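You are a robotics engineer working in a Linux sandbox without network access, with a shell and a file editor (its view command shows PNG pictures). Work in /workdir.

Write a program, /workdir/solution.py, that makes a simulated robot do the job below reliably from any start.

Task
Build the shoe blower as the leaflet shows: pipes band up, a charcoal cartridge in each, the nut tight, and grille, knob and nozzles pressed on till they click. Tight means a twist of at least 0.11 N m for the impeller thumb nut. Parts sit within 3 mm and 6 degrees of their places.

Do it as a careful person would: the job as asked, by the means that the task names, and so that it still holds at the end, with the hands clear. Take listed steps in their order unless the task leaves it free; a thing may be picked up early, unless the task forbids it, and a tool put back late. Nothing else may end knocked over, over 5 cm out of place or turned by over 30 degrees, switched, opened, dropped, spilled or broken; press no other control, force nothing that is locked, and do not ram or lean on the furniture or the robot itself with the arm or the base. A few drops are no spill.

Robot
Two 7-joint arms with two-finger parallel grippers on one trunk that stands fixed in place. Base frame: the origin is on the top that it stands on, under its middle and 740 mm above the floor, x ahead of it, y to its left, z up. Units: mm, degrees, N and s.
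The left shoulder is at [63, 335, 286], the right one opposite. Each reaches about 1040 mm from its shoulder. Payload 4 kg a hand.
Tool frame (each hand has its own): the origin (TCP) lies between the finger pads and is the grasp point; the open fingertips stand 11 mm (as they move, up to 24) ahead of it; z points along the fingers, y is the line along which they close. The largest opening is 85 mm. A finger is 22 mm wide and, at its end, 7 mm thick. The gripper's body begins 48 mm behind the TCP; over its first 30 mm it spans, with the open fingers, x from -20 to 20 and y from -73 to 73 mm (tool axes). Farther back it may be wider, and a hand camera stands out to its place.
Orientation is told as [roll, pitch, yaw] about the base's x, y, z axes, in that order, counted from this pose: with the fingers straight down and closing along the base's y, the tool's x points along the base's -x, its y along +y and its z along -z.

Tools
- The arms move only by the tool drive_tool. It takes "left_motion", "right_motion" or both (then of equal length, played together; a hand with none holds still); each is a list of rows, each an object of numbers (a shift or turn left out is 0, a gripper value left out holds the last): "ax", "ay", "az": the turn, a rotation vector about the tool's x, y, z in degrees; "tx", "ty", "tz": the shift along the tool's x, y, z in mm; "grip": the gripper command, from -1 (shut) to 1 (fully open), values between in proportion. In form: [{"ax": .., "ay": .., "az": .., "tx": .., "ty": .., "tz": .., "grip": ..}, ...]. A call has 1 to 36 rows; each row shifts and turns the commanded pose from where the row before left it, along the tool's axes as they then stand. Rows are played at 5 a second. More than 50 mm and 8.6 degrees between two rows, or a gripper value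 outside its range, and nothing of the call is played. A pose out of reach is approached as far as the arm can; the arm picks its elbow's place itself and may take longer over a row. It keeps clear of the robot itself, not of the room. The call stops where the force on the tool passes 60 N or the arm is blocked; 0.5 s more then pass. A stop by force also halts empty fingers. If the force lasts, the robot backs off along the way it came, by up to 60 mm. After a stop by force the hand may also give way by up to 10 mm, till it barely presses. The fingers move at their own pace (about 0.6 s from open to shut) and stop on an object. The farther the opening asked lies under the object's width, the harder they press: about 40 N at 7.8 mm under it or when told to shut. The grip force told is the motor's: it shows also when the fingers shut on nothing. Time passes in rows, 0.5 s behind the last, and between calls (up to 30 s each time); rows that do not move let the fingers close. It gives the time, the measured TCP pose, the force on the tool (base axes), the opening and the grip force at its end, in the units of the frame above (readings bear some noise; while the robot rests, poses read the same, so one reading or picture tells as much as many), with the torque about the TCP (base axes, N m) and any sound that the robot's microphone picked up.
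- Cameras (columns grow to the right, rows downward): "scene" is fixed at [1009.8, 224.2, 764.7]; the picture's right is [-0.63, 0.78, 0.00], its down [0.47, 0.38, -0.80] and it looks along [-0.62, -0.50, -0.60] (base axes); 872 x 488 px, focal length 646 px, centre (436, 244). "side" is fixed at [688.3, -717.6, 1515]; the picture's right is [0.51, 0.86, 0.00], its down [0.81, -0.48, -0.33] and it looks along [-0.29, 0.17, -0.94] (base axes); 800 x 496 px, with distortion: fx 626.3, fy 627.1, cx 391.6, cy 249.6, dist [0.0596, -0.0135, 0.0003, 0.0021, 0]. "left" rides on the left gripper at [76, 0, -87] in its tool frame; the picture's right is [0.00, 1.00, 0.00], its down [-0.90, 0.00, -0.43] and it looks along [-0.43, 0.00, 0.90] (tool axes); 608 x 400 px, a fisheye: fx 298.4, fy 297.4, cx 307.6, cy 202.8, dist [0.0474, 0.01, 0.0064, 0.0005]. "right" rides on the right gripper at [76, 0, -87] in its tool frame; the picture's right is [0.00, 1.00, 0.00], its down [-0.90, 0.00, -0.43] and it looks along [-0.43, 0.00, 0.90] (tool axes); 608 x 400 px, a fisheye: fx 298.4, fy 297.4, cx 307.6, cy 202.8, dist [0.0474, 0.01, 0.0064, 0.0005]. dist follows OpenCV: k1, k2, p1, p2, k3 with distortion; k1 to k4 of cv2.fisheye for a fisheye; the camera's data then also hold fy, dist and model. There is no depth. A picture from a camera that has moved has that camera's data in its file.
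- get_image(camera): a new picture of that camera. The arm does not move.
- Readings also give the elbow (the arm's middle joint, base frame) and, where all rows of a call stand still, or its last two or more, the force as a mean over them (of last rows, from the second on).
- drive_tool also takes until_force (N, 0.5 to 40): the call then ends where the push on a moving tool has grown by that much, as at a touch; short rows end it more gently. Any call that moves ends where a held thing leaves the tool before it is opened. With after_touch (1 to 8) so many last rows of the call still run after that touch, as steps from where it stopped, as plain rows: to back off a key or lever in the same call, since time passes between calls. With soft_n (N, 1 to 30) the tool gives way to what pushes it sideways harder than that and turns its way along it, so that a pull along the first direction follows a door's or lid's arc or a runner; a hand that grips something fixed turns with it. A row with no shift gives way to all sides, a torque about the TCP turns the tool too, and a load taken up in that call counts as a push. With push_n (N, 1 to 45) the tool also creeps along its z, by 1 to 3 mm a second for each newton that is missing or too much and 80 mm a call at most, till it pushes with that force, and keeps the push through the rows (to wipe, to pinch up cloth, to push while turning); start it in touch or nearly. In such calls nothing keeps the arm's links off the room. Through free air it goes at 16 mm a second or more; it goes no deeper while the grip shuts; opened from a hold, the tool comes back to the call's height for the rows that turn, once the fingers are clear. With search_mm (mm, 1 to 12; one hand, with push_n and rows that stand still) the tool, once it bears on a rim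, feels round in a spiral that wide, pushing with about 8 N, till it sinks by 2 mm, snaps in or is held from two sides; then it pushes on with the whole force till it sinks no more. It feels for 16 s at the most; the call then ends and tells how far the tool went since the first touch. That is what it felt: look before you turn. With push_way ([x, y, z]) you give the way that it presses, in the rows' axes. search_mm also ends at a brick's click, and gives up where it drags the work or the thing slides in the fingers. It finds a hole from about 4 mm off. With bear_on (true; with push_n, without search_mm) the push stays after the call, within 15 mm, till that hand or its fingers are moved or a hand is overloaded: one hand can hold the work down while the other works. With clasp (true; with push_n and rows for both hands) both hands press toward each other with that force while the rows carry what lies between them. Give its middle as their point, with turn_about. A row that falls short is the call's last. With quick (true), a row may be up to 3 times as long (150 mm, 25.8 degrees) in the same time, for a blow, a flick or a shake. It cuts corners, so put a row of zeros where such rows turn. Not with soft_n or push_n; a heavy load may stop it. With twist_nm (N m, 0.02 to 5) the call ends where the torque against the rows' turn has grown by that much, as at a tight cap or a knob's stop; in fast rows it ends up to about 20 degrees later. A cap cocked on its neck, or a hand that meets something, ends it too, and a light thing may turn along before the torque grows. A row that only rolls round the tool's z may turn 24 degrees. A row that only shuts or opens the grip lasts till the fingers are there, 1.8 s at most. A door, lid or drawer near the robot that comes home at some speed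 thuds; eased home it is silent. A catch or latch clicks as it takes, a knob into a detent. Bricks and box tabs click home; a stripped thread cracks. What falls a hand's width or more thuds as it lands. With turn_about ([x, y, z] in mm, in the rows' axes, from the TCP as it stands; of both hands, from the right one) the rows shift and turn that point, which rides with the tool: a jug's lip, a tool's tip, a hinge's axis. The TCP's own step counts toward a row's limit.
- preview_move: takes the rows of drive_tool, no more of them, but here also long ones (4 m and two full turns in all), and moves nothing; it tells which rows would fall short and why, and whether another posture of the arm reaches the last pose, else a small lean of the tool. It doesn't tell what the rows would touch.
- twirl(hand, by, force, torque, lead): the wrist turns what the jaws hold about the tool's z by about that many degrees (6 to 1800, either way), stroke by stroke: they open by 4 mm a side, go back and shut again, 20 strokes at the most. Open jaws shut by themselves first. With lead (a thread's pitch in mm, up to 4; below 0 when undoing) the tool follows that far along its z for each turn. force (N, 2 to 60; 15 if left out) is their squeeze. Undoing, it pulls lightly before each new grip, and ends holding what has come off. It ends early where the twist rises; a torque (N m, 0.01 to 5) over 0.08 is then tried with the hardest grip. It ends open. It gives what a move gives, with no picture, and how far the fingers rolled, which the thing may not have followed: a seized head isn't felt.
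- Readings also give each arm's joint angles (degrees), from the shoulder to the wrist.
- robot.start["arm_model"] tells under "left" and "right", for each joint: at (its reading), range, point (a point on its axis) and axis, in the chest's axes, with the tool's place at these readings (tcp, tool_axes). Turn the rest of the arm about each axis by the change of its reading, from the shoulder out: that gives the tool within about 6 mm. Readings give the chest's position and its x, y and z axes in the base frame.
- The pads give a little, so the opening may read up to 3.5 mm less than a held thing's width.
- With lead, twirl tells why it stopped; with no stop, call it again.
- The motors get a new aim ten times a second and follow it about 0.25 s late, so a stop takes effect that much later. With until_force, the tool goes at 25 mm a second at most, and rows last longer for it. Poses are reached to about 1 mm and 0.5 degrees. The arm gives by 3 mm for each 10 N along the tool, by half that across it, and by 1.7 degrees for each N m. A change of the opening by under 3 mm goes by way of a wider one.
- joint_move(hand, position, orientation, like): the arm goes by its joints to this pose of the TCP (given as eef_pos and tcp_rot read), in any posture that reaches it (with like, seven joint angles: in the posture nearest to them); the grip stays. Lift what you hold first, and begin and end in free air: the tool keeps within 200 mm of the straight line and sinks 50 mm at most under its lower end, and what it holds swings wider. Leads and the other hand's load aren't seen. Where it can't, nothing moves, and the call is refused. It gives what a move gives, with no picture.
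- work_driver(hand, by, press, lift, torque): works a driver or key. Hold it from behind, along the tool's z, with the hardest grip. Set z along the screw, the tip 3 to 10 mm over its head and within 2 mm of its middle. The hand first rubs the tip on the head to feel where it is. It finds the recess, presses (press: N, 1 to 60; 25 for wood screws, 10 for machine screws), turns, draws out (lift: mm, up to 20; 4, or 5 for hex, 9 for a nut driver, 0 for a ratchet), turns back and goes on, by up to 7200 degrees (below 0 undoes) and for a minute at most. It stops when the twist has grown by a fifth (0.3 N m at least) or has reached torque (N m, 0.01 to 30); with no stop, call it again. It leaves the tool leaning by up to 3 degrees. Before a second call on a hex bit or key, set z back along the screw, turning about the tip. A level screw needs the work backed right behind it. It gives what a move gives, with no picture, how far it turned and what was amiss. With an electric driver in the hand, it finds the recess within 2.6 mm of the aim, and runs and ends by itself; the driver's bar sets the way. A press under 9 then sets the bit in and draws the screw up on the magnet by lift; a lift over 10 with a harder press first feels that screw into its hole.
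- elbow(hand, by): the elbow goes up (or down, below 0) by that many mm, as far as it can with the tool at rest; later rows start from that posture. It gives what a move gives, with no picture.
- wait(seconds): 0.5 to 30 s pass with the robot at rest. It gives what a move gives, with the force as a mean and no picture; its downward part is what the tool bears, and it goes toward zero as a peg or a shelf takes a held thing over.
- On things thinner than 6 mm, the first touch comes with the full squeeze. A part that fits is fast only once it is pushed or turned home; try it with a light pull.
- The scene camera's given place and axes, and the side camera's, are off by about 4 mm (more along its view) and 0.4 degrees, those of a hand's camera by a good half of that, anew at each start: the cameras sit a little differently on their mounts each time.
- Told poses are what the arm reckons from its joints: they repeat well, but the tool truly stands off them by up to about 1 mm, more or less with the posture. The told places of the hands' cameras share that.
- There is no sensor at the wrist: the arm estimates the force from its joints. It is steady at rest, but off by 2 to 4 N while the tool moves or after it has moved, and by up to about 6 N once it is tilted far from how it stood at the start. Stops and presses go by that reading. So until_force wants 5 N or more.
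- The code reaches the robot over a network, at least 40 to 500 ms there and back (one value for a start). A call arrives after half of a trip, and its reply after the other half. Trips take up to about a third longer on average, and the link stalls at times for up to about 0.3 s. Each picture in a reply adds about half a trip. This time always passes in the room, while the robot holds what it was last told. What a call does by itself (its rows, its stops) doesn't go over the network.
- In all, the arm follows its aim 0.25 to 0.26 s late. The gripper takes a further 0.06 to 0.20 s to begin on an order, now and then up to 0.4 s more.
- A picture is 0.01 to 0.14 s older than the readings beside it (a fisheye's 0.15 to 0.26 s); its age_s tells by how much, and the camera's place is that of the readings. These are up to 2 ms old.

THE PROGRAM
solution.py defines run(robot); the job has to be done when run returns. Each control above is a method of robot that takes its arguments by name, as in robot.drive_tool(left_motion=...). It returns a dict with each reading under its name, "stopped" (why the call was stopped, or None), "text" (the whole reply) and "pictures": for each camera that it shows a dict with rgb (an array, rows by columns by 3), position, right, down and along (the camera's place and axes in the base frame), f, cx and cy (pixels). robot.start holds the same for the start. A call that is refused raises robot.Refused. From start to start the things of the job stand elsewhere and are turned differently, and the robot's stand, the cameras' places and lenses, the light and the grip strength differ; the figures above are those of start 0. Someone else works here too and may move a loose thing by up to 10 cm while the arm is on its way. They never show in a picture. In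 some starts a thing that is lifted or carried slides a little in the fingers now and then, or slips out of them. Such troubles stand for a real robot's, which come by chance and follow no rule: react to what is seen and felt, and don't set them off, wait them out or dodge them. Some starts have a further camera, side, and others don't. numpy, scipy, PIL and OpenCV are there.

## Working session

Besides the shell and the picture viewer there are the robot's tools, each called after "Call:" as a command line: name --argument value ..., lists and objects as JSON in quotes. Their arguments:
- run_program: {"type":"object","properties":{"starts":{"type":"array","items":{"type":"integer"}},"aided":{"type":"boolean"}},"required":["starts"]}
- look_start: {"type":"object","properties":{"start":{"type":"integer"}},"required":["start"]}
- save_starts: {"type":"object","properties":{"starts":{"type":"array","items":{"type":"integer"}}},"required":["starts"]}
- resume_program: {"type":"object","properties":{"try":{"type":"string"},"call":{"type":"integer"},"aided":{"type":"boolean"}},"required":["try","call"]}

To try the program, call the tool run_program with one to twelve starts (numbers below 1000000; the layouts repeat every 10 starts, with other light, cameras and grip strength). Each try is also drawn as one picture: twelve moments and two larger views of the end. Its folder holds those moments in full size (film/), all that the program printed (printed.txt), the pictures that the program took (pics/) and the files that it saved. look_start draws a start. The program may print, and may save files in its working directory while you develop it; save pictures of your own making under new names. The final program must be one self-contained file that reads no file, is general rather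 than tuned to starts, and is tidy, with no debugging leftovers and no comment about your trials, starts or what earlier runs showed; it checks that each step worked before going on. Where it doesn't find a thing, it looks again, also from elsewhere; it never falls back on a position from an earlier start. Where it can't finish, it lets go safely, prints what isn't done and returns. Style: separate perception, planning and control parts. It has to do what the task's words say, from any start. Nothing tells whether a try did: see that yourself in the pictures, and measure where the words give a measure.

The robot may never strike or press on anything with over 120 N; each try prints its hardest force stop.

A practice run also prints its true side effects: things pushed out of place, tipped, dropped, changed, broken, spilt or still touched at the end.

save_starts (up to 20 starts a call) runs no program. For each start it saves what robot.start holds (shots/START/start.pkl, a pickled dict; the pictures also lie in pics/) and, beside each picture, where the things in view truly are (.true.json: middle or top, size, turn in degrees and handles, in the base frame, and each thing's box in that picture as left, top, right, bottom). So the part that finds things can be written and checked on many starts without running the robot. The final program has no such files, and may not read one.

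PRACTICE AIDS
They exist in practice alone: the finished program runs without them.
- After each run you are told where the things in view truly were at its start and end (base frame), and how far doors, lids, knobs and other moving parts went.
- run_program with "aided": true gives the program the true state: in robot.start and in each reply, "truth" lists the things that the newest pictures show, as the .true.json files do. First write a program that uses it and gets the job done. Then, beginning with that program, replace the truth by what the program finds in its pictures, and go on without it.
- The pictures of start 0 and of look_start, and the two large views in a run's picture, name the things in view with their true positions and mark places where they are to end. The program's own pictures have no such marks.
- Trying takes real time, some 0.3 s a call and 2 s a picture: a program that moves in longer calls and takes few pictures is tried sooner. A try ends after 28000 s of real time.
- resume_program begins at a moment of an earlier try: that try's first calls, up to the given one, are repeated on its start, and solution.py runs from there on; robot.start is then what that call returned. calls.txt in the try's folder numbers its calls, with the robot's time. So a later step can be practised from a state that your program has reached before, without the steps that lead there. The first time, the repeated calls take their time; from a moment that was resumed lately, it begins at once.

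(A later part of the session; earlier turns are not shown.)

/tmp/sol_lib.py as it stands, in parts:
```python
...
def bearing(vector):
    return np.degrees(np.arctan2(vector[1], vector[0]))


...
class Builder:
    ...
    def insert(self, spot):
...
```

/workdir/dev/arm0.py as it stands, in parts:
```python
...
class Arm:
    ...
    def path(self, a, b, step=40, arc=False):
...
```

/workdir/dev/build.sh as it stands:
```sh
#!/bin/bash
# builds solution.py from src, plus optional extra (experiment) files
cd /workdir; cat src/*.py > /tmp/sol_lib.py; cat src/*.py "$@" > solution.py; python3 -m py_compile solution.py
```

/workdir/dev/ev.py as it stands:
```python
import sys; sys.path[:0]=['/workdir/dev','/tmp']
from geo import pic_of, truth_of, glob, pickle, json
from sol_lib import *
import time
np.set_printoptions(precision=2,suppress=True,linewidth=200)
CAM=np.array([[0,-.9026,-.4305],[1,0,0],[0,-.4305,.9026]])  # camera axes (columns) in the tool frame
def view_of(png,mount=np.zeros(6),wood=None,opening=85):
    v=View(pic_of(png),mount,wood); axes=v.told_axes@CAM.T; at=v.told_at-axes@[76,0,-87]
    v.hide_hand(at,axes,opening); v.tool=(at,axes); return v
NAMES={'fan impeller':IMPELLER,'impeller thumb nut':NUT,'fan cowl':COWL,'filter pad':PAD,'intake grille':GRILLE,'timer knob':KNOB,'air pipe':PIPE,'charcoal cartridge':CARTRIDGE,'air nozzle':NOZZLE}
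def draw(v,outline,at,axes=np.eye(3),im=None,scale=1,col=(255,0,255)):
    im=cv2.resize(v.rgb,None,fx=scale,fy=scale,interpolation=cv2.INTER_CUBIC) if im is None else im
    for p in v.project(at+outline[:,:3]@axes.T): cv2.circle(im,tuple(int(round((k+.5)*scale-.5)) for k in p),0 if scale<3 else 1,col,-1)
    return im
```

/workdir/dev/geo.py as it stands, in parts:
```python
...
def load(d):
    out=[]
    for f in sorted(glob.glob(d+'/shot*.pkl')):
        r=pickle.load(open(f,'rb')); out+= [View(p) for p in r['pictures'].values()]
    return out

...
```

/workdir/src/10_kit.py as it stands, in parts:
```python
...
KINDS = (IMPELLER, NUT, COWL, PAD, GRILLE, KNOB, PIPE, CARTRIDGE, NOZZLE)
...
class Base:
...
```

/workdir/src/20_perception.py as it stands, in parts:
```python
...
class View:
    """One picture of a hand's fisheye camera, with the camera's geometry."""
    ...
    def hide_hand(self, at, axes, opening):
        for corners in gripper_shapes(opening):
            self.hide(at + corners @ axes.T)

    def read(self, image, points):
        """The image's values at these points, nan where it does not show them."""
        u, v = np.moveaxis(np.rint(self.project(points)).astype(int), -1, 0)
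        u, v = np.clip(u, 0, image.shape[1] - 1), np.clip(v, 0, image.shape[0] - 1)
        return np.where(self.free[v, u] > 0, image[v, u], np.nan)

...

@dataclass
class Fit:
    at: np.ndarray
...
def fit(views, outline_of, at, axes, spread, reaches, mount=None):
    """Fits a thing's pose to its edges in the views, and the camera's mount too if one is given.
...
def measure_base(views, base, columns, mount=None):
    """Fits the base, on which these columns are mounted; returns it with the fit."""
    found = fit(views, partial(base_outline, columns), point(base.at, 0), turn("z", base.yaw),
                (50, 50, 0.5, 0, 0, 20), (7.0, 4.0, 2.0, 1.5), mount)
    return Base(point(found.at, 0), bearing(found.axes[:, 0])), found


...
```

```bash
cd /workdir && cut -c1-200 runs/012_start7/log.txt | sed -n 1,175p
```

```text
BUILD
    t3 36rows -> [479.  174.5 398.8] h119 l0.4 F[1.1, -0.6, 0.6] op85.2/0.0  
    TEXT ['left hand out of reach, approached as far as the arm can: row 10 (row 10: joint 6, 7 at its end (1 is at the shoulder); short by 13.0 mm and 6.0 degrees)']
FIND_BASE
    t9 27rows -> [ 460.5 -329.9  330.1] h-0 l0.2 F[-0.3, 0.1, 0.0] op85.2/0.0  
  pic 1
      base [ 450.35 -174.18   -1.38] s0.91 v1.00 yaw 132.05 off [ 0.45 -0.68] 
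CALIBRATE
    t15 19rows -> [ 450.2 -173.6  189.7] h-113 l-0.0 F[0.8, -0.1, -1.3] op85.2/0.0  
  pic 2
    t20 16rows -> [ 450.4 -174.   190.7] h-23 l-0.2 F[-1.8, -1.1, -0.1] op85.2/0.2  
  pic 3
    t24 15rows -> [ 450.7 -173.8  189.3] h67 l-0.2 F[-1.2, -1.4, -1.7] op85.2/0.0  
  pic 4
    t28 16rows -> [ 450.5 -174.2  189.4] h157 l0.0 F[-1.0, -1.4, -1.4] op85.2/0.1  
  pic 5
      base [ 449.25 -173.99   -0.05] s0.34 v0.89 yaw 132.04 off [-1.11  0.19] [-2.05 -2.   -2.93 -0.45 -0.01  0.03]
SURVEY [impeller,nut,cowl,filter pad,grille,knob,pipe,cartridge,nozzle]
    t34 24rows -> [ 460.3 -330.   331. ] h0 l-0.1 F[-1.1, 1.4, 0.0] op85.2/0.0  
  pic 6
      note fil(529,-406)1.0 gri(418,-364)1.0 kno(452,-444)0.9 car(335,52)0.9 noz(262,45)0.6 noz(204,8)0.5 noz(257,-54)0.3 | lacks ['imp1', 'nut1', 'cow1', 'pip4', 'car3', 'noz1']
    t39 14rows -> [ 287.8 -656.9  331.6] h-55 l-0.1 F[1.6, 0.5, -1.2] op85.2/0.0  
  pic 7
      note fil(530,-413)2.0 gri(420,-372)2.0 kno(454,-451)1.5 cow(605,-320)0.7 car(449,-464)-1.5 | lacks ['imp1', 'nut1', 'pip4', 'car3', 'noz1']
    t46 24rows -> [319.8 -23.2 329.8] h50 l-0.0 F[1.1, -0.2, -1.1] op85.2/0.0  
  pic 8
      note nut(698,-311)1.0 gri(413,-362)2.0 pip(244,-159)1.0 pip(192,-120)1.0 noz(207,93)1.0 noz(257,47)1.6 noz(199,10)1.5 noz(251,-52)1.3 car(135,115)1.0 fil(523,-405)2.0 pip(141,-80)0.9 imp(682,-23
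    t49 8rows -> [ 228.  -131.5  329.1] h50 l-0.3 F[0.6, 0.7, -1.8] op85.2/0.1  
  pic 9
      note nut(699,-311)0.0 fil(524,-405)2.0 gri(413,-362)2.0 pip(244,-160)2.0 pip(193,-120)2.0 pip(141,-81)1.9 car(135,114)2.0 noz(252,-52)2.0 noz(200,9)2.0 kno(448,-442)1.5 noz(207,93)1.8 noz(258,47
FETCH impeller (-45.0, -38.0)
APPROACH impeller (-45.0, -38.0)
      plan impeller@[ 682. -238.] pose[ 682. -238.   26.]h8l0 roll 0
    t57 23rows -> [ 682.1 -239.6   97.7] h9 l0.3 F[-0.2, 0.3, 0.3] op85.2/0.1  
  pic 10
      note imp(686,-237)2.0 nut(702,-311)2.0 | lacks []
      plan impeller@[ 686. -237.] pose[ 686. -237.   26.]h8l0 roll 0
    t60 5rows -> [ 686.1 -236.5   54.4] h8 l-0.0 F[0.3, -0.5, 0.6] op60.0/0.0  
  pic 11
      part impeller [ 685.99 -237.22   -0.09] s0.97 v1.00 off [ 0.09 -0.03 -0.09] <impeller [680.0, -240.0] z0.0 t0>
    t61 2rows -> [ 686.1 -236.5   54.6] h8 l-0.0 F[0.7, -0.5, 0.4] op60.0/0.0  
    t63 7rows until_force=9.0 -> [ 685.6 -236.9   25.8] h8 l0.1 F[0.8, 0.1, -0.4] op60.0/0.1  
    t65 1rows -> [ 685.7 -237.    26.2] h8 l-0.0 F[1.1, 0.0, -0.6] op45.2/33.0  
  pic 12
      held  [ 685.44 -234.61   -0.01] s0.95 v0.84 off [-0.17  2.67 -0.01] tilt 0.0 <impeller [680.0, -238.0] z0.0 t0>
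    t68 7rows -> [ 685.4 -237.2   81.6] h8 l-0.0 F[-0.1, 0.2, -3.4] op45.2/32.4  
  pic 13
      held  [ 684.85 -234.48   55.11] s0.93 v0.83 off [0.01 0.01 0.02] tilt 0.0 <impeller [680.0, -238.0] z55.0 t0>
INSERT (-45.0, -38.0)
HOVER (-45.0, -38.0)
    t71 12rows -> [ 494.4 -189.2  171. ] h18 l-0.1 F[-1.6, -1.5, -0.5] op45.2/32.7  
  pic 14
      held  [ 493.53 -187.29  144.3 ] s0.93 v0.83 off [-0.08  0.02 -0.11] tilt -0.1 <impeller [489.0, -191.0] z144.0 t0>
      base [ 448.05 -170.21   -0.11] s1.00 v0.51 yaw 132.08 off [-1.19  3.78] 
LINE_UP (-45.0, -38.0) [0. 0. 0.]
    t73 5rows -> [ 507.1 -181.1  122.3] h18 l-0.2 F[-0.4, 0.1, 0.6] op45.2/33.1  
  pic 15
      held  [ 506.53 -178.49   96.26] s0.87 v0.83 off [ 0.07  0.01 -0.1 ] tilt -0.3 <impeller [502.0, -183.0] z96.0 t0>
      base [ 448.09 -169.39    0.44] s0.98 v0.38 yaw 132.08 off [0.04 0.82] 
    t75 2rows -> [ 507.1 -179.8  122.6] h18 l-0.2 F[-0.8, -0.5, 0.5] op45.2/32.7  
  pic 16
      held  [ 506.55 -177.3    96.04] s0.86 v0.83 off [ 0.06  0.01 -0.11] tilt -0.3 <impeller [502.0, -182.0] z96.0 t0>
      base [ 448.23 -169.24    0.2 ] s0.99 v0.39 yaw 132.07 off [0.13 0.15] 
LOWER 9.0
    t80 24rows until_force=9.0 -> [ 507.4 -179.5   87.4] h18 l-0.1 F[-0.1, 0.5, 1.4] op44.8/33.2 stopped in row 21 : FORCE 
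  pic 17
      held  [ 506.77 -177.02   60.78] s0.80 v0.83 off [-0.01 -0.01 -0.07] tilt -0.2 <impeller [502.0, -181.0] z61.0 t0>
RELEASE
    t82 1rows -> [ 507.5 -179.6   87.3] h18 l-0.2 F[-0.2, 0.4, 0.9] op60.0/0.1  
    t83 3rows -> [ 507.2 -179.6  125.5] h18 l-0.2 F[-0.5, 0.8, -1.4] op60.0/0.1  
  pic 18
      base [ 448.   -169.37    0.32] s0.99 v0.51 yaw 132.10 off [-0.22 -0.14] 
      part impeller [ 506.81 -176.92   61.07] s0.76 v1.00 off [0.45 0.37 0.07] <impeller [502.0, -181.0] z61.0 t0>
FETCH nut (-45.0, -38.0)
APPROACH nut (-45.0, -38.0)
      plan nut@[ 702. -311.] pose[ 702. -311.   27.]h2l0 roll 0
    t87 14rows -> [ 701.8 -311.1   91.4] h2 l-0.1 F[0.7, -1.7, -0.1] op84.8/0.0  
  pic 19
      note nut(703,-311)2.0 | lacks []
      plan nut@[ 703. -311.] pose[ 703. -311.   27.]h2l0 roll 0
    t90 5rows -> [ 703.2 -311.4   47.9] h2 l0.2 F[-0.7, 0.3, -0.1] op36.0/0.0  
  pic 20
      part nut [ 702.68 -311.39    0.01] s0.69 v1.00 off [-0.02  0.04  0.01] <nut [697.0, -314.0] z0.0 t0>
    t92 2rows -> [ 702.1 -311.3   48. ] h2 l0.2 F[0.1, 0.5, -0.8] op36.0/0.1  
    t94 6rows until_force=9.0 -> [ 702.3 -311.5   27.3] h2 l0.2 F[-1.2, 0.7, 0.5] op36.0/0.0  
    t95 1rows -> [ 702.3 -311.5   27.5] h2 l0.2 F[-1.1, 0.9, 0.2] op21.6/32.8  
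  pic 21
      held  [ 702.51 -309.36    0.02] s0.83 v0.72 off [-0.1   2.04  0.02] tilt 0.0 <nut [697.0, -312.0] z0.0 t0>
    t98 7rows -> [ 702.1 -311.4   82.9] h2 l0.2 F[0.4, 0.0, -1.8] op21.6/32.5  
  pic 22
      held  [ 702.44 -308.94   55.46] s1.00 v0.72 off [ 0.1  -0.06  0.05] tilt 0.0 <nut [697.0, -311.0] z55.0 t0>
INSERT (-45.0, -38.0)
HOVER (-45.0, -38.0)
    t101 14rows -> [ 492.1 -185.2  172. ] h19 l-0.1 F[0.0, -0.8, 1.6] op21.6/32.8  
  pic 23
      held  [ 491.98 -182.65  144.49] s0.94 v0.73 off [0.09 0.1  0.02] tilt -0.3 <impeller [502.0, -181.0] z61.0 t0> <nut [487.0, -187.0] z144.0 t1>
      base [ 448.1  -169.68    0.08] s0.97 v0.52 yaw 132.03 off [ 0.1  -0.31] 
LINE_UP (-45.0, -38.0) [0. 0. 0.]
    t104 5rows -> [ 506.6 -180.4  123.4] h19 l-0.1 F[-0.9, 0.6, -0.4] op21.6/33.1  
  pic 24
      held  [ 506.47 -177.46   95.91] s0.94 v0.75 off [0.16 0.07 0.04] tilt -0.3 <impeller [502.0, -181.0] z61.0 t0> <nut [501.0, -182.0] z96.0 t1>
      base [ 448.27 -169.27    0.16] s1.00 v0.37 yaw 132.10 off [0.17 0.41] 
    t105 2rows -> [ 507.  -179.9  123.5] h19 l-0.1 F[-0.9, 0.8, -0.7] op21.6/32.8  
  pic 25
      held  [ 506.89 -177.02   96.37] s0.91 v0.72 off [ 0.12 -0.01  0.03] tilt -0.3 <impeller [502.0, -181.0] z61.0 t0> <nut [502.0, -181.0] z96.0 t1>
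      base [ 448.01 -169.15    0.36] s1.00 v0.36 yaw 132.10 off [-0.26  0.12] 
    t106 2rows -> [ 507.  -179.9  123.6] h19 l-0.1 F[-0.7, 0.9, -0.6] op21.6/32.8  
  pic 26
      held  [ 506.89 -177.04   96.38] s0.89 v0.72 off [ 0.13 -0.02  0.03] tilt -0.3 <impeller [502.0, -181.0] z61.0 t0> <nut [502.0, -181.0] z96.0 t1>
      base [ 447.98 -169.19    0.31] s1.00 v0.37 yaw 132.09 off [-0.03 -0.04] 
    t108 2rows -> [ 506.  -179.9  122.7] h19 l-0.1 F[-0.2, 1.4, -0.5] op21.6/32.7  
  pic 27
      held  [ 506.01 -177.11   95.2 ] s0.91 v0.73 off [0.1  0.03 0.03] tilt -0.3 <impeller [502.0, -181.0] z61.0 t0> <nut [501.0, -181.0] z95.0 t1>
      base [ 448.15 -169.26    0.16] s1.00 v0.36 yaw 132.10 off [ 0.17 -0.07] 
    t110 2rows -> [ 507.3 -179.9  123.7] h19 l-0.1 F[-0.7, 0.9, -1.4] op21.6/32.6  
  pic 28
      held  [ 506.98 -177.08   96.01] s0.93 v0.72 off [ 0.15 -0.02  0.04] tilt -0.3 <impeller [502.0, -181.0] z61.0 t0> <nut [502.0, -181.0] z96.0 t1>
      base [ 448.06 -169.25    0.08] s1.00 v0.37 yaw 132.10 off [-0.09  0.01] 
    t111 2rows -> [ 507.2 -179.8  123.7] h19 l-0.1 F[-0.6, 0.6, -1.7] op21.6/32.6  
  pic 29
      held  [ 506.91 -176.92   96.1 ] s0.94 v0.75 off [0.12 0.16 0.03] tilt -0.3 <impeller [502.0, -181.0] z61.0 t0> <nut [502.0, -181.0] z96.0 t1>
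      base [ 448.07 -169.28    0.14] s1.00 v0.37 yaw 132.10 off [ 0.01 -0.03] 
LOWER 9.0
    t114 12rows until_force=9.0 -> [ 506.8 -179.8  112.5] h19 l-0.1 F[-0.4, 1.2, 1.8] op21.6/32.3 stopped in row 10 : FORCE 
  pic 30
      held  [ 506.52 -177.14   84.96] s0.92 v0.75 off [0.17 0.1  0.05] tilt -0.2 <impeller [502.0, -181.0] z61.0 t0> <nut [502.0, -181.0] z85.0 t0>
RELEASE
    t116 1rows -> [ 506.7 -179.8  112.5] h19 l-0.0 F[-0.2, 0.7, 0.3] op35.6/0.0  
    t117 3rows -> [ 507.  -180.1  146.7] h19 l-0.1 F[-1.1, 0.4, -1.1] op35.6/0.1  
  pic 31
      base [ 448.32 -169.17    0.21] s0.99 v0.51 yaw 132.06 off [0.25 0.11] 
      part nut [ 506.78 -177.03   85.04] s0.86 v1.00 off [0.09 0.09 0.04] <impeller [502.0, -181.0] z61.0 t0> <nut [502.0, -181.0] z85.0 t0>
TIGHTEN
    t119 2rows -> [ 505.8 -177.   111.5] h19 l-0.0 F[-0.2, 0.3, -0.1] op35.6/0.0  
    t181  by=1800 force=15 torque=0.22 lead=1.0 -> [ 501.6 -181.6  110. ] h-191 l0.6 F[0.0, -0.2, 1.0] op32.4/0.0  {'fingers rolled': 930.0, 'strokes': 6}
    t251  by=1800 force=15 torque=0.22 lead=1.0 -> [ 502.6 -181.6  107.9] h-192 l0.6 F[-0.4, 0.3, -1.2] op32.4/0.0  {'fingers rolled': 900.0, 'strokes': 6}
    t290  by=1800 force=15 torque=0.22 lead=1.0 -> [ 501.7 -181.6  107.3] h-118 l-0.4 F[-0.2, 0.9, 0.0] op32.4/0.1 the twist at the wrist rose to the torque asked for {'fingers rolled': 322.0, 'stroke
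    t292 5rows -> [ 501.9 -181.5  142.1] h-118 l-0.4 F[0.8, 0.1, -1.6] op32.4/0.0  
  pic 32
      part nut [ 504.42 -174.84   79.  ] s0.33 v1.00 off [-2.26  2.28 -0.  ] <impeller [502.0, -181.0] z61.0 t0> <nut [502.0, -182.0] z79.0 t0>
FETCH cowl (-45.0, -38.0)
APPROACH cowl (-45.0, -38.0)
      plan cowl@[ 600. -311.] pose[ 600. -311.   44.]h-38l0 roll -40
    t296 16rows -> [ 598.9 -310.8  126.1] h-38 l-0.0 F[1.7, 0.2, -0.5] op85.2/0.0  
  pic 33
      note fil(529,-410)2.0 kno(453,-447)2.0 cow(605,-317)1.6 | lacks []
      plan cowl@[ 605. -317.] pose[ 605. -317.   44.]h-29l0 roll -30
    t300 9rows -> [ 604.9 -316.9   81.9] h-29 l-0.1 F[0.0, 0.7, 1.7] op72.0/0.0  
  pic 34
      part cowl [ 604.58 -315.62   -0.02] s0.60 v1.00 off [-0.05  1.21 -0.02] <cowl [599.0, -315.0] z0.0 t0>
    t302 2rows -> [ 605.  -315.8   82.1] h-29 l-0.2 F[-0.5, 0.1, 0.9] op72.0/0.0  
    t304 9rows until_force=9.0 -> [ 604.7 -315.5   44.5] h-29 l-0.2 F[0.8, 0.0, 0.5] op72.0/0.1  
    t306 1rows -> [ 604.8 -315.4   44.8] h-29 l-0.0 F[0.8, -0.3, 0.0] op57.6/33.1  
  pic 35
      held  [ 606.11 -314.61    0.01] s0.22 v0.77 off [0.86 1.63 0.01] tilt 0.0 <cowl [600.0, -312.0] z0.0 t0>
    t308 7rows -> [ 604.7 -316.    99.5] h-29 l-0.0 F[-1.7, -0.4, -2.3] op57.6/32.9  
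  pic 36
      held  [ 605.58 -313.73   54.78] s0.60 v0.77 off [-0.99  1.01 -0.  ] tilt 0.0 <cowl [600.0, -313.0] z55.0 t0>
      held SLID [ 605.17 -313.52   55.12] s0.77 v0.75 off [-1.45  1.    0.34] tilt 3.5 <cowl [600.0, -313.0] z55.0 t0>
INSERT (-45.0, -38.0)
HOVER (-45.0, -38.0)
    t313 13rows -> [ 490.9 -184.2  190.7] h19 l-3.6 F[-0.3, -0.8, -0.5] op57.6/33.0  
  pic 37
      held  [ 492.29 -181.12  146.2 ] s0.79 v0.75 off [-0.    0.02  0.06] tilt -0.0 <impeller [502.0, -181.0] z61.0 t0> <cowl [487.0, -186.0] z143.0 t3> <nut [502.0, -182.0] z79.0 t0>
      base [ 448.18 -169.3     0.37] s0.99 v0.51 yaw 132.05 off [-0.15 -0.12] 
LINE_UP (-45.0, -38.0) [0. 0. 0.]
    t315 5rows -> [ 505.3 -180.9  140.8] h19 l-3.6 F[-0.6, -1.0, 0.1] op57.6/32.4  
  pic 38
      held  [ 506.69 -177.66   96.39] s0.71 v0.76 off [0.04 0.03 0.02] tilt 0.0 <impeller [502.0, -181.0] z61.0 t0> <cowl [501.0, -182.0] z94.0 t3> <nut [502.0, -182.0] z79.0 t0>
      base [ 448.22 -169.46    0.46] s0.96 v0.38 yaw 132.14 off [ 0.04 -0.16] 
    t316 2rows -> [ 505.3 -180.7  142. ] h19 l-3.6 F[0.1, -1.1, -1.3] op57.6/32.6  
  pic 39
      held  [ 506.74 -177.57   97.66] s0.69 v0.75 off [-0.04  0.04  0.01] tilt 0.0 <impeller [502.0, -181.0] z61.0 t0> <cowl [501.0, -182.0] z95.0 t3> <nut [502.0, -182.0] z79.0 t0>
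      base [ 448.22 -169.4     0.56] s0.96 v0.38 yaw 132.12 off [0.   0.06] 
    t318 2rows -> [ 505.2 -179.7  141.7] h19 l-3.6 F[0.4, -1.5, -1.2] op57.6/32.6  
```

```bash
cd /workdir && cut -c1-200 runs/012_start7/log.txt | grep -v '^  File\|^    [a-z~^]* *[a-z(]*(' | tail -75
```

```text
      base [ 448.91 -170.37   -0.22] s0.99 v0.87 yaw 132.16 off [-0.31  0.37] 
      part pipe [ 439.87 -231.61   58.01] s1.00 v1.00 off [ 0.21 -0.25  0.01] <pipe [434.0, -236.0] z58.0 t0> <cartridge [420.0, -237.0] z244.0 t0>
LINE_UP (-39.0, 47.8) [ 0.21 -0.25  0.  ]
    t642 5rows -> [ 441.8 -234.4  246.2] h15 l-0.1 F[-1.5, -0.1, 1.7] op23.2/32.3  
  pic 143
      held  [ 440.38 -232.15  194.68] s0.93 v0.80 off [ 0.06  0.01 -0.01] tilt -0.0 <pipe [434.0, -236.0] z58.0 t0> <cartridge [435.0, -236.0] z195.0 t0>
      base [ 448.62 -170.08    0.11] s0.99 v0.89 yaw 132.13 off [-0.29  0.29] 
    t644 2rows -> [ 440.9 -233.1  246. ] h15 l-0.1 F[-0.5, -0.3, 1.2] op23.2/32.5  
  pic 144
      held  [ 439.75 -231.04  194.24] s0.93 v0.79 off [ 0.06 -0.   -0.01] tilt -0.1 <pipe [434.0, -236.0] z58.0 t0> <cartridge [434.0, -235.0] z194.0 t0>
      base [ 448.93 -170.3    -0.21] s1.00 v0.88 yaw 132.12 off [ 0.31 -0.21] 
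    t645 2rows -> [ 441.1 -234.2  244.9] h15 l-0.1 F[-0.7, 0.7, 1.5] op23.2/32.6  
  pic 145
      held  [ 439.71 -232.17  193.17] s0.93 v0.79 off [ 0.06 -0.01 -0.01] tilt -0.0 <pipe [434.0, -236.0] z58.0 t0> <cartridge [434.0, -236.0] z193.0 t0>
      base [ 448.81 -170.41   -0.21] s0.99 v0.88 yaw 132.13 off [-0.12 -0.11] 
    t647 2rows -> [ 441.2 -233.   246.1] h15 l-0.1 F[-0.6, 0.0, 0.1] op23.2/32.8  
  pic 146
      held  [ 439.81 -230.86  194.27] s0.93 v0.80 off [ 0.06  0.01 -0.01] tilt -0.0 <pipe [434.0, -236.0] z58.0 t0> <cartridge [434.0, -235.0] z194.0 t0>
      base [ 448.86 -170.15   -0.23] s0.99 v0.88 yaw 132.15 off [0.05 0.26] 
    t648 2rows -> [ 441.  -234.4  245.8] h15 l-0.1 F[-0.6, 0.9, -0.4] op23.2/32.7  
  pic 147
      held  [ 439.84 -232.14  194.16] s0.93 v0.80 off [ 0.06  0.   -0.01] tilt -0.1 <pipe [434.0, -236.0] z58.0 t0> <cartridge [435.0, -236.0] z194.0 t0>
      base [ 448.9  -170.35   -0.17] s1.00 v0.88 yaw 132.14 off [ 0.04 -0.2 ] 
    t650 2rows -> [ 441.1 -233.1  245.8] h15 l-0.1 F[-0.9, -0.1, -0.5] op23.2/32.7  
  pic 148
      held  [ 439.82 -230.97  194.06] s0.93 v0.80 off [ 0.06 -0.   -0.01] tilt -0.0 <pipe [434.0, -236.0] z58.0 t0> <cartridge [434.0, -235.0] z194.0 t0>
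      base [ 448.94 -170.23   -0.21] s1.00 v0.88 yaw 132.14 off [0.03 0.11] 
LOWER 9.0
    t655 23rows until_force=9.0 -> [ 441.9 -233.1  213.7] h15 l-0.1 F[0.6, -0.7, 1.3] op23.2/32.5 stopped in row 20 : FORCE 
  pic 149
      held  [ 440.38 -231.27  161.96] s0.51 v0.79 off [ 0.04 -0.06 -0.04] tilt -0.0 <pipe [435.0, -235.0] z58.0 t0> <cartridge [435.0, -235.0] z162.0 t0>
      held SLID [ 422.72 -236.05  151.18] s0.36 v0.85 off [-18.25  -0.14 -10.83] tilt 14.1 <pipe [435.0, -235.0] z58.0 t0> <cartridge [435.0, -235.0] z162.0 t0>
RELEASE
    t657 1rows -> [ 441.9 -233.   213.7] h15 l-0.1 F[0.6, -0.5, 1.0] op37.2/0.1  
    t658 3rows -> [ 441.6 -233.5  250.5] h15 l-0.1 F[0.0, 1.3, -1.4] op37.2/0.1  
  pic 150
      base [ 448.93 -170.22   -0.17] s0.99 v0.89 yaw 132.11 off [-0.    0.01] 
      part cartridge [ 440.13 -230.73  162.01] s0.91 v1.00 off [0.29 0.72 0.01] <pipe [435.0, -236.0] z58.0 t0> <cartridge [435.0, -235.0] z162.0 t0>
FETCH cartridge (39.0, 47.8)
APPROACH cartridge (39.0, 47.8)
      plan cartridge@[275. 146.] pose[275. 146.  52.]h66l0 roll 0
    t664 20rows -> [274.9 146.4 120.3] h66 l-0.0 F[-0.5, 0.2, 0.1] op85.2/0.0  
  pic 151
      note car(276,147)2.0 noz(204,93)2.0 noz(254,46)2.0 | lacks []
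      plan cartridge@[276. 147.] pose[276. 147.  52.]h66l0 roll 0
    t667 5rows -> [276.  147.1  76.1] h66 l-0.1 F[2.2, -1.3, 2.1] op37.6/0.1  
  pic 152
      part cartridge [276.04 147.27  -0.02] s0.94 v1.00 off [ 0.14 -0.22 -0.02] <cartridge [276.0, 140.0] z0.0 t0>
    t669 2rows -> [276.1 147.2  76.2] h66 l-0.1 F[2.2, -1.1, 2.4] op37.6/0.0  
    t671 6rows until_force=9.0 -> [276.5 147.3  51.7] h66 l-0.1 F[0.9, 0.3, 1.0] op37.6/0.0  
    t672 1rows -> [276.5 147.5  52.1] h66 l-0.1 F[0.8, 0.2, 0.8] op23.6/33.1  
  pic 153
      held  [274.02 148.2   -0.04] s0.94 v0.80 off [ 0.01  2.22 -0.04] tilt -0.0 <cartridge [274.0, 141.0] z0.0 t0>
!! TROUBLE Dropped it slipped out of the fingers
    t675 7rows -> [275.8 147.5 107. ] h66 l-0.1 F[1.3, 0.0, -2.5] op0.0/26.3 stopped in row 7 : the held thing left the tool 
Traceback (most recent call last):
<run_path>.Dropped: it slipped out of the fingers

END real 1088 cpu 38 pics 153
```

```bash
cd /workdir; for d in runs/005_*; do echo $d $(stat -c %y $d/solution.py $d/pics/$(ls $d/pics | grep right.png | sed -n 2p) $d/film.png | cut -c12-19); done; ls -l --time-style=full-iso runs/012_start7/v00[1-9].pkl runs/012_start7/v03[0-3].pkl runs/012_start7/v14*.pkl | cut -c40-; head -20 runs/012_start7/calls.txt | cut -c1-160; du -sh runs; df -h . | tail -1
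```

```text
runs/005_start0 15:52:39 00:00:00 00:00:00
runs/005_start11 15:52:38 00:00:00 00:00:00
runs/005_start13 15:52:37 00:00:00 00:00:00
runs/005_start15 15:52:09 00:00:00 00:00:00
runs/005_start17 15:52:10 00:00:00 00:00:00
runs/005_start19 15:52:07 00:00:00 00:00:00
runs/005_start2 15:53:12 00:00:00 00:00:00
runs/005_start4 15:53:11 00:00:00 00:00:00
runs/005_start6 15:52:11 00:00:00 00:00:00
runs/005_start8 15:52:43 00:00:00 00:00:00
-23 18:19:28.869629139 +0000 runs/012_start7/v001.pkl
-23 18:19:35.877547961 +0000 runs/012_start7/v002.pkl
-23 18:19:40.780052545 +0000 runs/012_start7/v003.pkl
-23 18:19:46.258614694 +0000 runs/012_start7/v004.pkl
-23 18:19:51.960211838 +0000 runs/012_start7/v005.pkl
-23 18:19:59.704266238 +0000 runs/012_start7/v006.pkl
-23 18:20:06.502232884 +0000 runs/012_start7/v007.pkl
-23 18:20:14.323282750 +0000 runs/012_start7/v008.pkl
-23 18:20:19.792374137 +0000 runs/012_start7/v009.pkl
-23 18:21:58.479164040 +0000 runs/012_start7/v030.pkl
-23 18:22:02.369921982 +0000 runs/012_start7/v031.pkl
-23 18:26:22.432515397 +0000 runs/012_start7/v032.pkl
-23 18:26:28.312260074 +0000 runs/012_start7/v033.pkl
-23 18:36:02.445293509 +0000 runs/012_start7/v140.pkl
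-23 18:36:06.177399702 +0000 runs/012_start7/v141.pkl
-23 18:36:14.384819462 +0000 runs/012_start7/v142.pkl
-23 18:36:18.902281994 +0000 runs/012_start7/v143.pkl
-23 18:36:23.383451493 +0000 runs/012_start7/v144.pkl
-23 18:36:27.814761940 +0000 runs/012_start7/v145.pkl
-23 18:36:32.881146955 +0000 runs/012_start7/v146.pkl
-23 18:36:37.768045204 +0000 runs/012_start7/v147.pkl
-23 18:36:42.278071569 +0000 runs/012_start7/v148.pkl
-23 18:36:58.589401464 +0000 runs/012_start7/v149.pkl
1 3.2 s drive_tool
2 9.4 s drive_tool
3 9.6 s get_image
4 15.3 s drive_tool
5 15.5 s get_image
6 19.6 s drive_tool
7 19.8 s get_image
8 23.7 s drive_tool
9 23.9 s get_image
10 28.0 s drive_tool
11 28.2 s get_image
12 34.0 s drive_tool
13 34.3 s get_image
14 38.9 s drive_tool
15 39.1 s get_image
16 45.6 s drive_tool
17 45.8 s get_image
18 49.4 s drive_tool
19 49.6 s get_image
20 56.6 s drive_tool
581M	runs
/dev/vda        252G  2.1G   80G   3% /
```

```bash
cd /workdir && cut -c1-170 runs/012_start7/log.txt | sed -n '176,760p' | grep -v '^  pic\|2rows ->\|^HOVER\|^APPROACH\|^INSERT\|^RELEASE\|note\|plan\| 1rows' | awk '/^LINE_UP/{lu=1;print;next} /^LOWER/{lu=0; print last1; print last2} { if(lu){ if($1=="held"){last1=$0} if($1=="base"){last2=$0} } else print }' | sed 's/<[a-z]* \[[^>]*>$//' | cut -c1-150 | head -150
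```

```text
      held  [ 506.68 -176.62   97.08] s0.75 v0.75 off [0.02 0.01 0.  ] tilt 0.0 <impeller [502.0, -181.0] z61.0 t0> <cowl [501.0, -181.0] z94.0 t3> <n
      base [ 448.23 -169.41    0.36] s0.96 v0.38 yaw 132.14 off [ 0.01 -0.01] 
      held  [ 506.52 -177.57   97.16] s0.70 v0.75 off [-0.07  0.08  0.01] tilt 0.0 <impeller [502.0, -181.0] z61.0 t0> <cowl [501.0, -182.0] z94.0 t3>
      base [ 448.09 -169.41    0.39] s0.96 v0.37 yaw 132.14 off [-0.14  0.01] 
      held  [ 506.69 -176.6    96.96] s0.72 v0.76 off [-0.01 -0.    0.01] tilt -0.0 <impeller [502.0, -181.0] z61.0 t0> <cowl [501.0, -181.0] z94.0 t3
      base [ 448.24 -169.41    0.38] s0.94 v0.38 yaw 132.10 off [ 0.16 -0.  ] 
      held  [ 506.62 -177.64   96.89] s0.70 v0.75 off [-0.04  0.04  0.03] tilt 0.0 <impeller [502.0, -181.0] z61.0 t0> <cowl [501.0, -182.0] z94.0 t3>
      base [ 448.18 -169.36    0.44] s0.98 v0.37 yaw 132.10 off [-0.06  0.05] 


LOWER 9.0
    t328 26rows until_force=9.0 -> [ 506.1 -180.4  103.1] h19 l-3.6 F[0.4, -0.2, 0.0] op57.6/32.3 stopped in row 23 : FORCE 
      held  [ 507.26 -176.98   58.54] s0.51 v0.76 off [-0.21  0.08 -0.06] tilt -0.1 <impeller [502.0, -181.0] z61.0 t0> <cowl [501.0, -182.0] z58.0 t0
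      held SLID [ 512.77 -175.16   63.49] s0.50 v0.72 off [ 5.59 -0.03  4.88] tilt -1.4 <impeller [502.0, -181.0] z61.0 t0> <cowl [501.0, -182.0] z58.
    t332 4rows -> [ 505.1 -180.9  149.3] h19 l-3.7 F[0.7, 0.0, -1.2] op72.4/0.1  
      base [ 448.15 -169.27    0.42] s0.91 v0.57 yaw 132.10 off [-0.04  0.09] 
      part cowl [ 506.74 -177.03   58.04] s0.77 v1.00 off [0.23 0.15 0.04] <impeller [502.0, -181.0] z61.0 t0> <cowl [501.0, -182.0] z58.0 t0> <nut [5
FETCH filter pad (-45.0, -38.0)
    t336 13rows -> [ 528.9 -409.7   93.5] h-10 l0.3 F[1.1, -0.8, 0.7] op85.2/0.0  
    t339 5rows -> [ 529.3 -407.4   50.2] h-9 l-0.1 F[-0.3, -0.2, 1.0] op63.2/0.0  
      part filter pad [ 529.26 -407.08    0.02] s0.99 v1.00 off [-0.16  0.14  0.02] 
    t342 6rows until_force=9.0 -> [ 529.2 -406.9   28.6] h-9 l-0.1 F[1.0, 1.3, 0.1] op63.2/0.0  
      held  [ 529.36 -404.92    0.03] s0.77 v0.75 off [-0.23  2.14  0.03] tilt 0.0 
    t346 7rows -> [ 529.  -407.3   84.2] h-9 l-0.1 F[-0.6, 0.7, -1.6] op38.0/3.6  
      held  [ 529.09 -404.39   55.68] s0.67 v0.79 off [-0.05  0.74  0.08] tilt 0.0 
      held SLID [ 528.72 -404.84   55.24] s0.77 v0.76 off [-0.34  0.24 -0.36] tilt 1.6 
    t350 13rows -> [ 494.1 -183.7  187.4] h19 l-1.5 F[0.2, -0.2, 1.6] op38.0/3.9  
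      held  [ 494.   -181.17  158.65] s0.72 v0.80 off [0.17 0.12 0.03] tilt 0.1 <impeller [502.0, -181.0] z61.0 t0> <cowl [501.0, -182.0] z58.0 t0> <p
      base [ 448.37 -169.57    0.13] s0.98 v0.39 yaw 132.06 off [ 0.23 -0.3 ] 
LINE_UP (-45.0, -38.0) [0. 0. 0.]
      held  [ 506.19 -176.94  110.34] s0.73 v0.79 off [ 0.21  0.11 -0.  ] tilt 0.1 <impeller [502.0, -181.0] z61.0 t0> <cowl [501.0, -182.0] z58.0 t0>
      base [ 447.99 -169.4     0.5 ] s0.97 v0.40 yaw 132.08 off [-0.07 -0.17] 
LOWER 9.0
    t362 7rows until_force=9.0 -> [ 506.8 -179.5  128.2] h19 l-1.5 F[-0.3, -0.1, 1.8] op38.0/3.4  
      held  [ 506.53 -177.     99.2 ] s0.58 v0.80 off [0.21 0.11 0.01] tilt 0.2 <impeller [502.0, -181.0] z61.0 t0> <cowl [502.0, -182.0] z58.0 t0> <p
    t366 3rows -> [ 507.2 -179.7  160.8] h19 l-1.5 F[-0.4, -0.5, -0.2] op63.6/0.1  
      base [ 448.02 -169.63    0.08] s0.94 v0.64 yaw 132.08 off [ 0.03 -0.23] 
      part filter pad [ 507.39 -177.03   99.96] s0.92 v1.00 off [ 1.    0.53 -0.04] <impeller [502.0, -181.0] z61.0 t0> <cowl [502.0, -182.0] z58.0 t0
FETCH grille (-45.0, -38.0)
    t372 5rows -> [ 418.1 -363.4   50.1] h14 l-0.3 F[0.3, -0.5, -0.3] op71.2/0.1  
      part grille [ 417.79 -363.83    0.01] s0.89 v1.00 off [-0.   -0.17  0.01] 
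    t376 7rows until_force=9.0 -> [ 417.2 -363.9   22.3] h14 l-0.2 F[0.6, -0.6, 0.8] op71.2/0.1  
      held  [ 417.02 -361.55    0.03] s0.85 v0.91 off [-0.17  2.4   0.03] tilt -0.0 
    t381 7rows -> [ 417.4 -364.1   76.9] h15 l-0.3 F[0.6, 0.3, 0.0] op56.0/33.0  
      held  [ 416.89 -361.52   55.41] s0.69 v0.91 off [ 0.04 -0.01  0.01] tilt -0.1 
    t384 13rows -> [ 493.7 -185.3  190.3] h19 l-0.1 F[0.2, 0.8, 1.0] op56.0/33.0  
      held  [ 492.98 -182.91  168.34] s0.62 v0.91 off [-0.16  0.02 -0.2 ] tilt -0.1 <impeller [502.0, -181.0] z61.0 t0> <cowl [502.0, -182.0] z58.0 t0
      held SLID [ 491.83 -183.35  167.47] s0.40 v0.91 off [-1.39 -0.03 -1.07] tilt -4.2 <impeller [502.0, -181.0] z61.0 t0> <cowl [502.0, -182.0] z58.
      base [ 448.3  -169.82    0.06] s0.98 v0.40 yaw 132.07 off [ 0.28 -0.19] 
LINE_UP (-45.0, -38.0) [0. 0. 0.]
      held  [ 506.43 -177.41  119.37] s0.73 v0.91 off [-0.18 -0.01 -0.16] tilt -0.3 <impeller [502.0, -181.0] z61.0 t0> <cowl [502.0, -182.0] z58.0 t0
      base [ 448.3  -169.47    0.2 ] s0.95 v0.44 yaw 132.10 off [0.   0.34] 
LOWER 9.0
    t391 14rows until_force=9.0 -> [ 507.5 -179.9  125.5] h19 l0.2 F[0.8, -0.2, 0.5] op56.0/32.7 stopped in row 12 : FORCE {'heard': 'snap'}
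      held  [ 506.63 -177.77  103.59] s0.81 v0.91 off [ 0.03 -0.03  0.14] tilt 0.2 <impeller [502.0, -181.0] z61.0 t0> <cowl [502.0, -182.0] z58.0 t0>
    t394 3rows -> [ 507.1 -180.   162. ] h19 l-0.3 F[0.8, 0.6, -2.7] op72.0/0.1  
      base [ 448.04 -169.71    0.08] s0.89 v0.68 yaw 132.09 off [-0.26 -0.23] 
      part grille [ 506.91 -177.6   104.02] s0.92 v1.00 off [0.51 0.03 0.02] <impeller [502.0, -181.0] z61.0 t0> <cowl [502.0, -182.0] z58.0 t0> <pad 
FETCH knob (85.0, -38.0)
    t399 14rows -> [ 452.2 -443.    96.4] h-16 l0.2 F[-1.2, 0.1, 0.5] op85.2/0.0  
    t402 5rows -> [ 453.5 -445.8   54.2] h-16 l0.2 F[-0.8, 0.0, 1.8] op43.6/0.1  
      part knob [ 453.6  -446.05    0.01] s0.97 v1.00 off [ 0.09 -0.04  0.01] 
    t406 7rows until_force=9.0 -> [ 453.8 -446.3   25.4] h-16 l0.1 F[-1.0, 0.5, 1.5] op43.6/0.0  
      held  [ 454.18 -443.88    0.02] s0.98 v0.69 off [-0.04  2.24  0.02] tilt 0.0 
    t410 7rows -> [ 453.9 -445.8   81.2] h-16 l0.1 F[0.7, -0.5, -1.7] op29.6/32.3  
      held  [ 453.9  -443.84   55.32] s0.98 v0.71 off [-0.05  0.04  0.03] tilt 0.0 
    t414 18rows -> [409.8 -91.2 152.8] h35 l0.1 F[1.1, -0.5, 0.5] op29.6/33.1  
      held  [408.26 -89.25 127.24] s0.95 v0.69 off [-0.11  0.02 -0.  ] tilt -0.0 
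      base [ 446.49 -168.96    0.36] s0.94 v0.52 yaw 132.04 off [-1.55  0.75] 
LINE_UP (85.0, -38.0) [0. 0. 0.]
      held  [417.78 -79.64  79.76] s0.90 v0.69 off [-0.05  0.05  0.03] tilt -0.0 
      base [ 446.46 -168.64   -0.01] s0.99 v0.30 yaw 132.10 off [-0.06 -0.06] 
LOWER 9.0
    t428 16rows until_force=9.0 -> [419.  -82.4  85.5] h35 l0.1 F[0.2, -0.4, 1.6] op29.6/32.5 stopped in row 12 : FORCE {'heard': 'snap'}
      held  [417.64 -80.21  60.  ] s0.93 v0.69 off [-0.02  0.03  0.04] tilt -0.0 
    t431 4rows -> [420.1 -82.5 127. ] h35 l0.1 F[-1.1, -0.4, -1.3] op43.6/0.0  
      base [ 446.34 -168.52    0.11] s0.94 v0.47 yaw 132.06 off [-0.12  0.12] 
      part knob [417.54 -79.81  59.94] s0.97 v1.00 off [-0.07  0.14 -0.06] 
FETCH pipe (-117.0, 47.8)
    t436 14rows -> [140.9 -80.3 219.2] h102 l0.2 F[0.1, 0.1, 0.1] op85.2/0.0  
    t439 5rows -> [134.3 -81.6 176.7] h103 l0.2 F[-1.1, -1.2, 0.2] op46.4/0.1  
      part pipe [135.07 -81.93   9.96] s0.85 v1.00 off [-0.1  -0.06 -0.04] 
    t444 11rows until_force=9.0 -> [134.7 -81.9 130.1] h103 l0.2 F[0.4, -0.4, 1.6] op46.4/0.1  
      held  [133.36 -82.02  10.  ] s0.49 v0.80 off [0.3  1.68 0.  ] tilt 0.0 
    t448 7rows -> [135.  -81.7 185. ] h103 l0.1 F[-0.3, 0.1, -3.0] op31.6/33.0  
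      held  [132.37 -82.29  64.74] s0.63 v0.80 off [ 0.02  1.01 -0.01] tilt 0.1 
      held SLID [133.57 -84.23  56.44] s0.53 v0.88 off [-2.13  0.26 -8.3 ] tilt -4.3 
    t454 20rows -> [ 475.3 -291.9  253.6] h6 l-0.2 F[-0.2, 0.1, -0.5] op31.2/32.8  
      held  [ 474.61 -289.76  133.37] s0.56 v0.78 off [-0.25  0.01 -0.06] tilt -0.1 
      base [ 449.38 -170.71   -0.33] s0.88 v0.90 yaw 132.05 off [ 3.03 -2.2 ] 
LINE_UP (-117.0, 47.8) [0. 0. 0.]
      held  [ 492.4  -289.67   84.14] s0.68 v0.80 off [ 0.14 -0.08  0.01] tilt -0.3 
      base [ 449.48 -170.61   -0.4 ] s0.83 v0.52 yaw 132.06 off [-0.08 -0.15] 
LOWER 9.0
    t468 20rows until_force=9.0 -> [ 493.  -291.9  178.4] h6 l-0.1 F[0.3, -1.4, 1.1] op31.2/32.8 stopped in row 18 : FORCE 
      held  [ 492.71 -289.71   58.01] s0.59 v0.78 off [ 0.08  0.01 -0.  ] tilt -0.2 
    t471 4rows -> [ 492.  -291.3  237.3] h6 l-0.1 F[1.3, 0.2, -1.0] op46.4/0.0  
      base [ 449.32 -170.8    -0.38] s0.86 v0.74 yaw 132.06 off [-0.16 -0.19] 
      part pipe [ 492.33 -290.2    57.93] s0.89 v1.00 off [ 0.12 -0.51 -0.07] 
FETCH pipe (-39.0, 47.8)
    t476 13rows -> [ 245.2 -159.4  220.3] h13 l0.1 F[0.9, 0.4, -0.7] op85.2/0.0  
    t479 6rows -> [ 247.3 -162.8  176.4] h2 l0.1 F[0.7, 0.3, 0.9] op46.4/0.0  
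      part pipe [ 248.25 -163.7     9.95] s0.93 v1.00 off [ 0.27 -0.99 -0.05] 
    t484 11rows until_force=9.0 -> [ 248.9 -163.   129.1] h2 l0.1 F[0.3, -0.7, 1.0] op46.4/0.1  
      held  [ 248.05 -162.37   10.  ] s0.39 v0.83 off [-0.16  1.33  0.  ] tilt -0.0 
    t488 7rows -> [ 248.7 -163.9  184.4] h2 l-0.1 F[-0.2, 0.3, -1.5] op31.6/32.7  
      held  [ 247.71 -160.95   65.25] s0.56 v0.80 off [-0.28  1.75  0.03] tilt -0.1 
      held SLID [ 274.44 -161.7    64.6 ] s0.33 v0.88 off [26.41  0.18 -0.69] tilt -17.7 
    t493 16rows -> [ 426.9 -235.5  252. ] h5 l-0.2 F[-0.9, -1.2, 0.3] op31.6/33.0  
      held  [ 426.04 -232.13  133.32] s0.55 v0.79 off [-0.06  0.06 -0.01] tilt -0.2 
      base [ 449.37 -171.43   -0.01] s0.93 v0.86 yaw 132.07 off [ 0.05 -0.63] 
LINE_UP (-39.0, 47.8) [0. 0. 0.]
      held  [ 440.09 -231.97   83.82] s0.57 v0.78 off [-0.01  0.08  0.02] tilt 0.1 
      base [ 449.27 -171.14   -0.01] s1.00 v0.51 yaw 132.13 off [-0.1  -0.24] 
LOWER 9.0
    t501 19rows until_force=9.0 -> [ 441.7 -235.   176.7] h5 l0.1 F[0.0, 0.6, 0.4] op31.6/32.7 stopped in row 17 : FORCE 
      held  [ 439.81 -231.83   57.66] s0.56 v0.80 off [-0.28 -0.02 -0.02] tilt 0.3 
    t504 4rows -> [ 441.  -235.3  235.9] h5 l0.1 F[0.7, 0.0, -1.6] op46.4/0.2  
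      base [ 449.29 -170.99   -0.08] s0.99 v0.82 yaw 132.12 off [0.02 0.15] 
      part pipe [ 440.36 -232.55   57.96] s0.89 v1.00 off [ 0.37 -0.58 -0.04] 
FETCH pipe (39.0, 47.8)
    t508 13rows -> [ 196.  -123.4  219.7] h56 l0.3 F[1.1, -0.4, 0.9] op85.2/0.1  
    t512 5rows -> [ 192.4 -119.6  175.9] h58 l-0.4 F[-1.0, 0.1, 0.2] op46.4/0.1  
      part pipe [ 191.82 -120.07    9.97] s0.90 v1.00 off [-0.02 -0.02 -0.03] 
    t516 11rows until_force=9.0 -> [ 191.7 -119.8  129.3] h58 l-0.4 F[1.3, -1.0, -0.6] op46.4/0.2  
      held  [ 189.92 -118.93   10.05] s0.59 v0.81 off [-0.04  2.22  0.05] tilt -0.1 
    t520 7rows -> [ 192.3 -119.6  184.4] h58 l-0.4 F[0.5, -1.1, -1.1] op31.6/33.1  
      held  [ 189.46 -118.58   65.45] s0.65 v0.78 off [-0.08  0.78 -0.11] tilt 0.0 
      held SLID [ 189.46 -118.81   65.28] s0.65 v0.80 off [-0.28  0.66 -0.28] tilt 0.0 
    t525 16rows -> [ 374.1 -177.5  251.6] h5 l-0.6 F[1.3, -0.7, -1.9] op31.6/32.9  
      held  [ 372.52 -175.25  132.58] s0.60 v0.80 off [-0.15  0.01 -0.03] tilt -0.1 
      base [ 448.89 -171.51   -0.15] s0.95 v0.78 yaw 132.06 off [-0.4  -0.52] 
LINE_UP (39.0, 47.8) [0. 0. 0.]
      held  [ 386.59 -175.17   84.41] s0.71 v0.80 off [ 0.13 -0.06  0.01] tilt -0.0 
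      base [ 449.01 -171.51   -0.36] s0.97 v0.56 yaw 132.16 off [ 0.02 -0.07] 
LOWER 9.0
    t539 20rows until_force=9.0 -> [ 388.9 -176.9  177. ] h5 l-0.4 F[1.1, -0.2, 2.2] op31.6/32.8 stopped in row 17 : FORCE 
      held  [ 387.14 -174.26   57.86] s0.63 v0.78 off [-0.07  0.02  0.02] tilt 0.1 
    t542 4rows -> [ 388.1 -177.1  236.3] h5 l-0.4 F[-0.1, -1.1, -1.5] op46.0/0.0  
      base [ 448.86 -171.42   -0.26] s0.99 v0.79 yaw 132.13 off [-0.15  0.09] 
      part pipe [ 387.42 -174.96   57.95] s0.86 v1.00 off [ 0.18 -0.4  -0.05] 
FETCH pipe (117.0, 47.8)
    t547 14rows -> [ 88.9 -42.  219.7] h-26 l-0.0 F[-0.9, -1.1, -0.1] op85.2/0.0  
    t550 6rows -> [ 93.3 -49.  175.6] h-17 l-0.1 F[0.3, 0.3, 1.2] op46.4/0.0  
      part pipe [ 92.37 -47.9   10.03] s0.92 v1.00 off [-0.54  1.22  0.03] 
    t554 11rows until_force=9.0 -> [ 92.4 -47.5 129.1] h-17 l-0.1 F[0.7, 1.4, 1.4] op46.4/0.1  
      held  [ 93.2  -45.93  10.02] s0.51 v0.80 off [0.23 2.12 0.02] tilt -0.1 
    t559 7rows -> [ 92.4 -47.7 184.4] h-17 l-0.1 F[-0.1, -0.9, -2.8] op31.6/32.9  
      held  [ 93.38 -45.5   65.35] s0.63 v0.78 off [-0.05  0.76  0.02] tilt -0.0 
      held SLID [ 93.43 -45.9   65.84] s0.63 v0.80 off [0.11 0.4  0.51] tilt 0.1 
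```

```bash
cd /workdir && cat >> dev/ev.py <<'E'
def pk(run,n,mount=None):
    d=pickle.load(open(f'/workdir/runs/{run}/v{n:03d}.pkl','rb'))
    v=View(d['pic'],d['mount'] if mount is None else mount,d['wood']); v.hide_hand(d['at'],d['axes'],d['op']); v.d=d
    v.heading=bearing(d['axes'][:,0]); v.base=d['base'] and Base(*d['base']); return v
KIND={k.name:k for k in KINDS}
E
python3 - <<'E'
p='/workdir/src/20_perception.py'; s=open(p).read()
s=s.replace('''@dataclass
class Bench:''','''def measure_mount(views, base):
    """Fits the base and the camera's mount to views from all round; returns the base with the fit."""
    apparent = [measure_base([view], base, [])[0] for view in views]
    apparent = [measure_base([view], seen, [])[0] for view, seen in zip(views, apparent)]
    middle = np.mean([seen.at for seen in apparent], axis=0)
    shift = np.mean([(middle - seen.at) @ view.axes for view, seen in zip(views, apparent)], axis=0)
    return measure_base(views, Base(middle, apparent[0].yaw), [], np.r_[shift, 0, 0, 0])


@dataclass
class Bench:''')
open(p,'w').write(s)
E
bash dev/build.sh; python3 - <<'E'
import sys; sys.path.insert(0,'/workdir/dev')
from ev import *
V=[pk('012_start7',n) for n in (2,3,4,5)]
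for v in V:
    b,f=measure_base([v],v.base,[]); print(f.at,round(f.support,2),end=' | '); b,f=measure_base([v],b,[]); print(f.at,round(f.support,2))
b,f=measure_mount(V,V[0].base); print(b,f.mount,f.support,f.seen)
E
```

```text
[ 449.91 -174.33    0.26] 0.1 | [ 449.55 -174.29    0.12] 0.11
[ 447.21 -175.38   -1.81] 0.77 | [ 447.21 -175.38   -1.81] 0.77
[ 448.14 -173.29   -0.11] 0.21 | [ 444.98 -169.43   -2.28] 0.91
[ 450.06 -174.57    0.02] 0.07 | [ 449.6  -175.2    -0.02] 0.07
Base(at=array([ 446.43, -174.04,    0.  ]), yaw=np.float64(132.03723446251666)) [-0.81  0.37 -1.8  -0.43 -0.02  0.  ] 0.33570075757575757 0.8892631578947369
```

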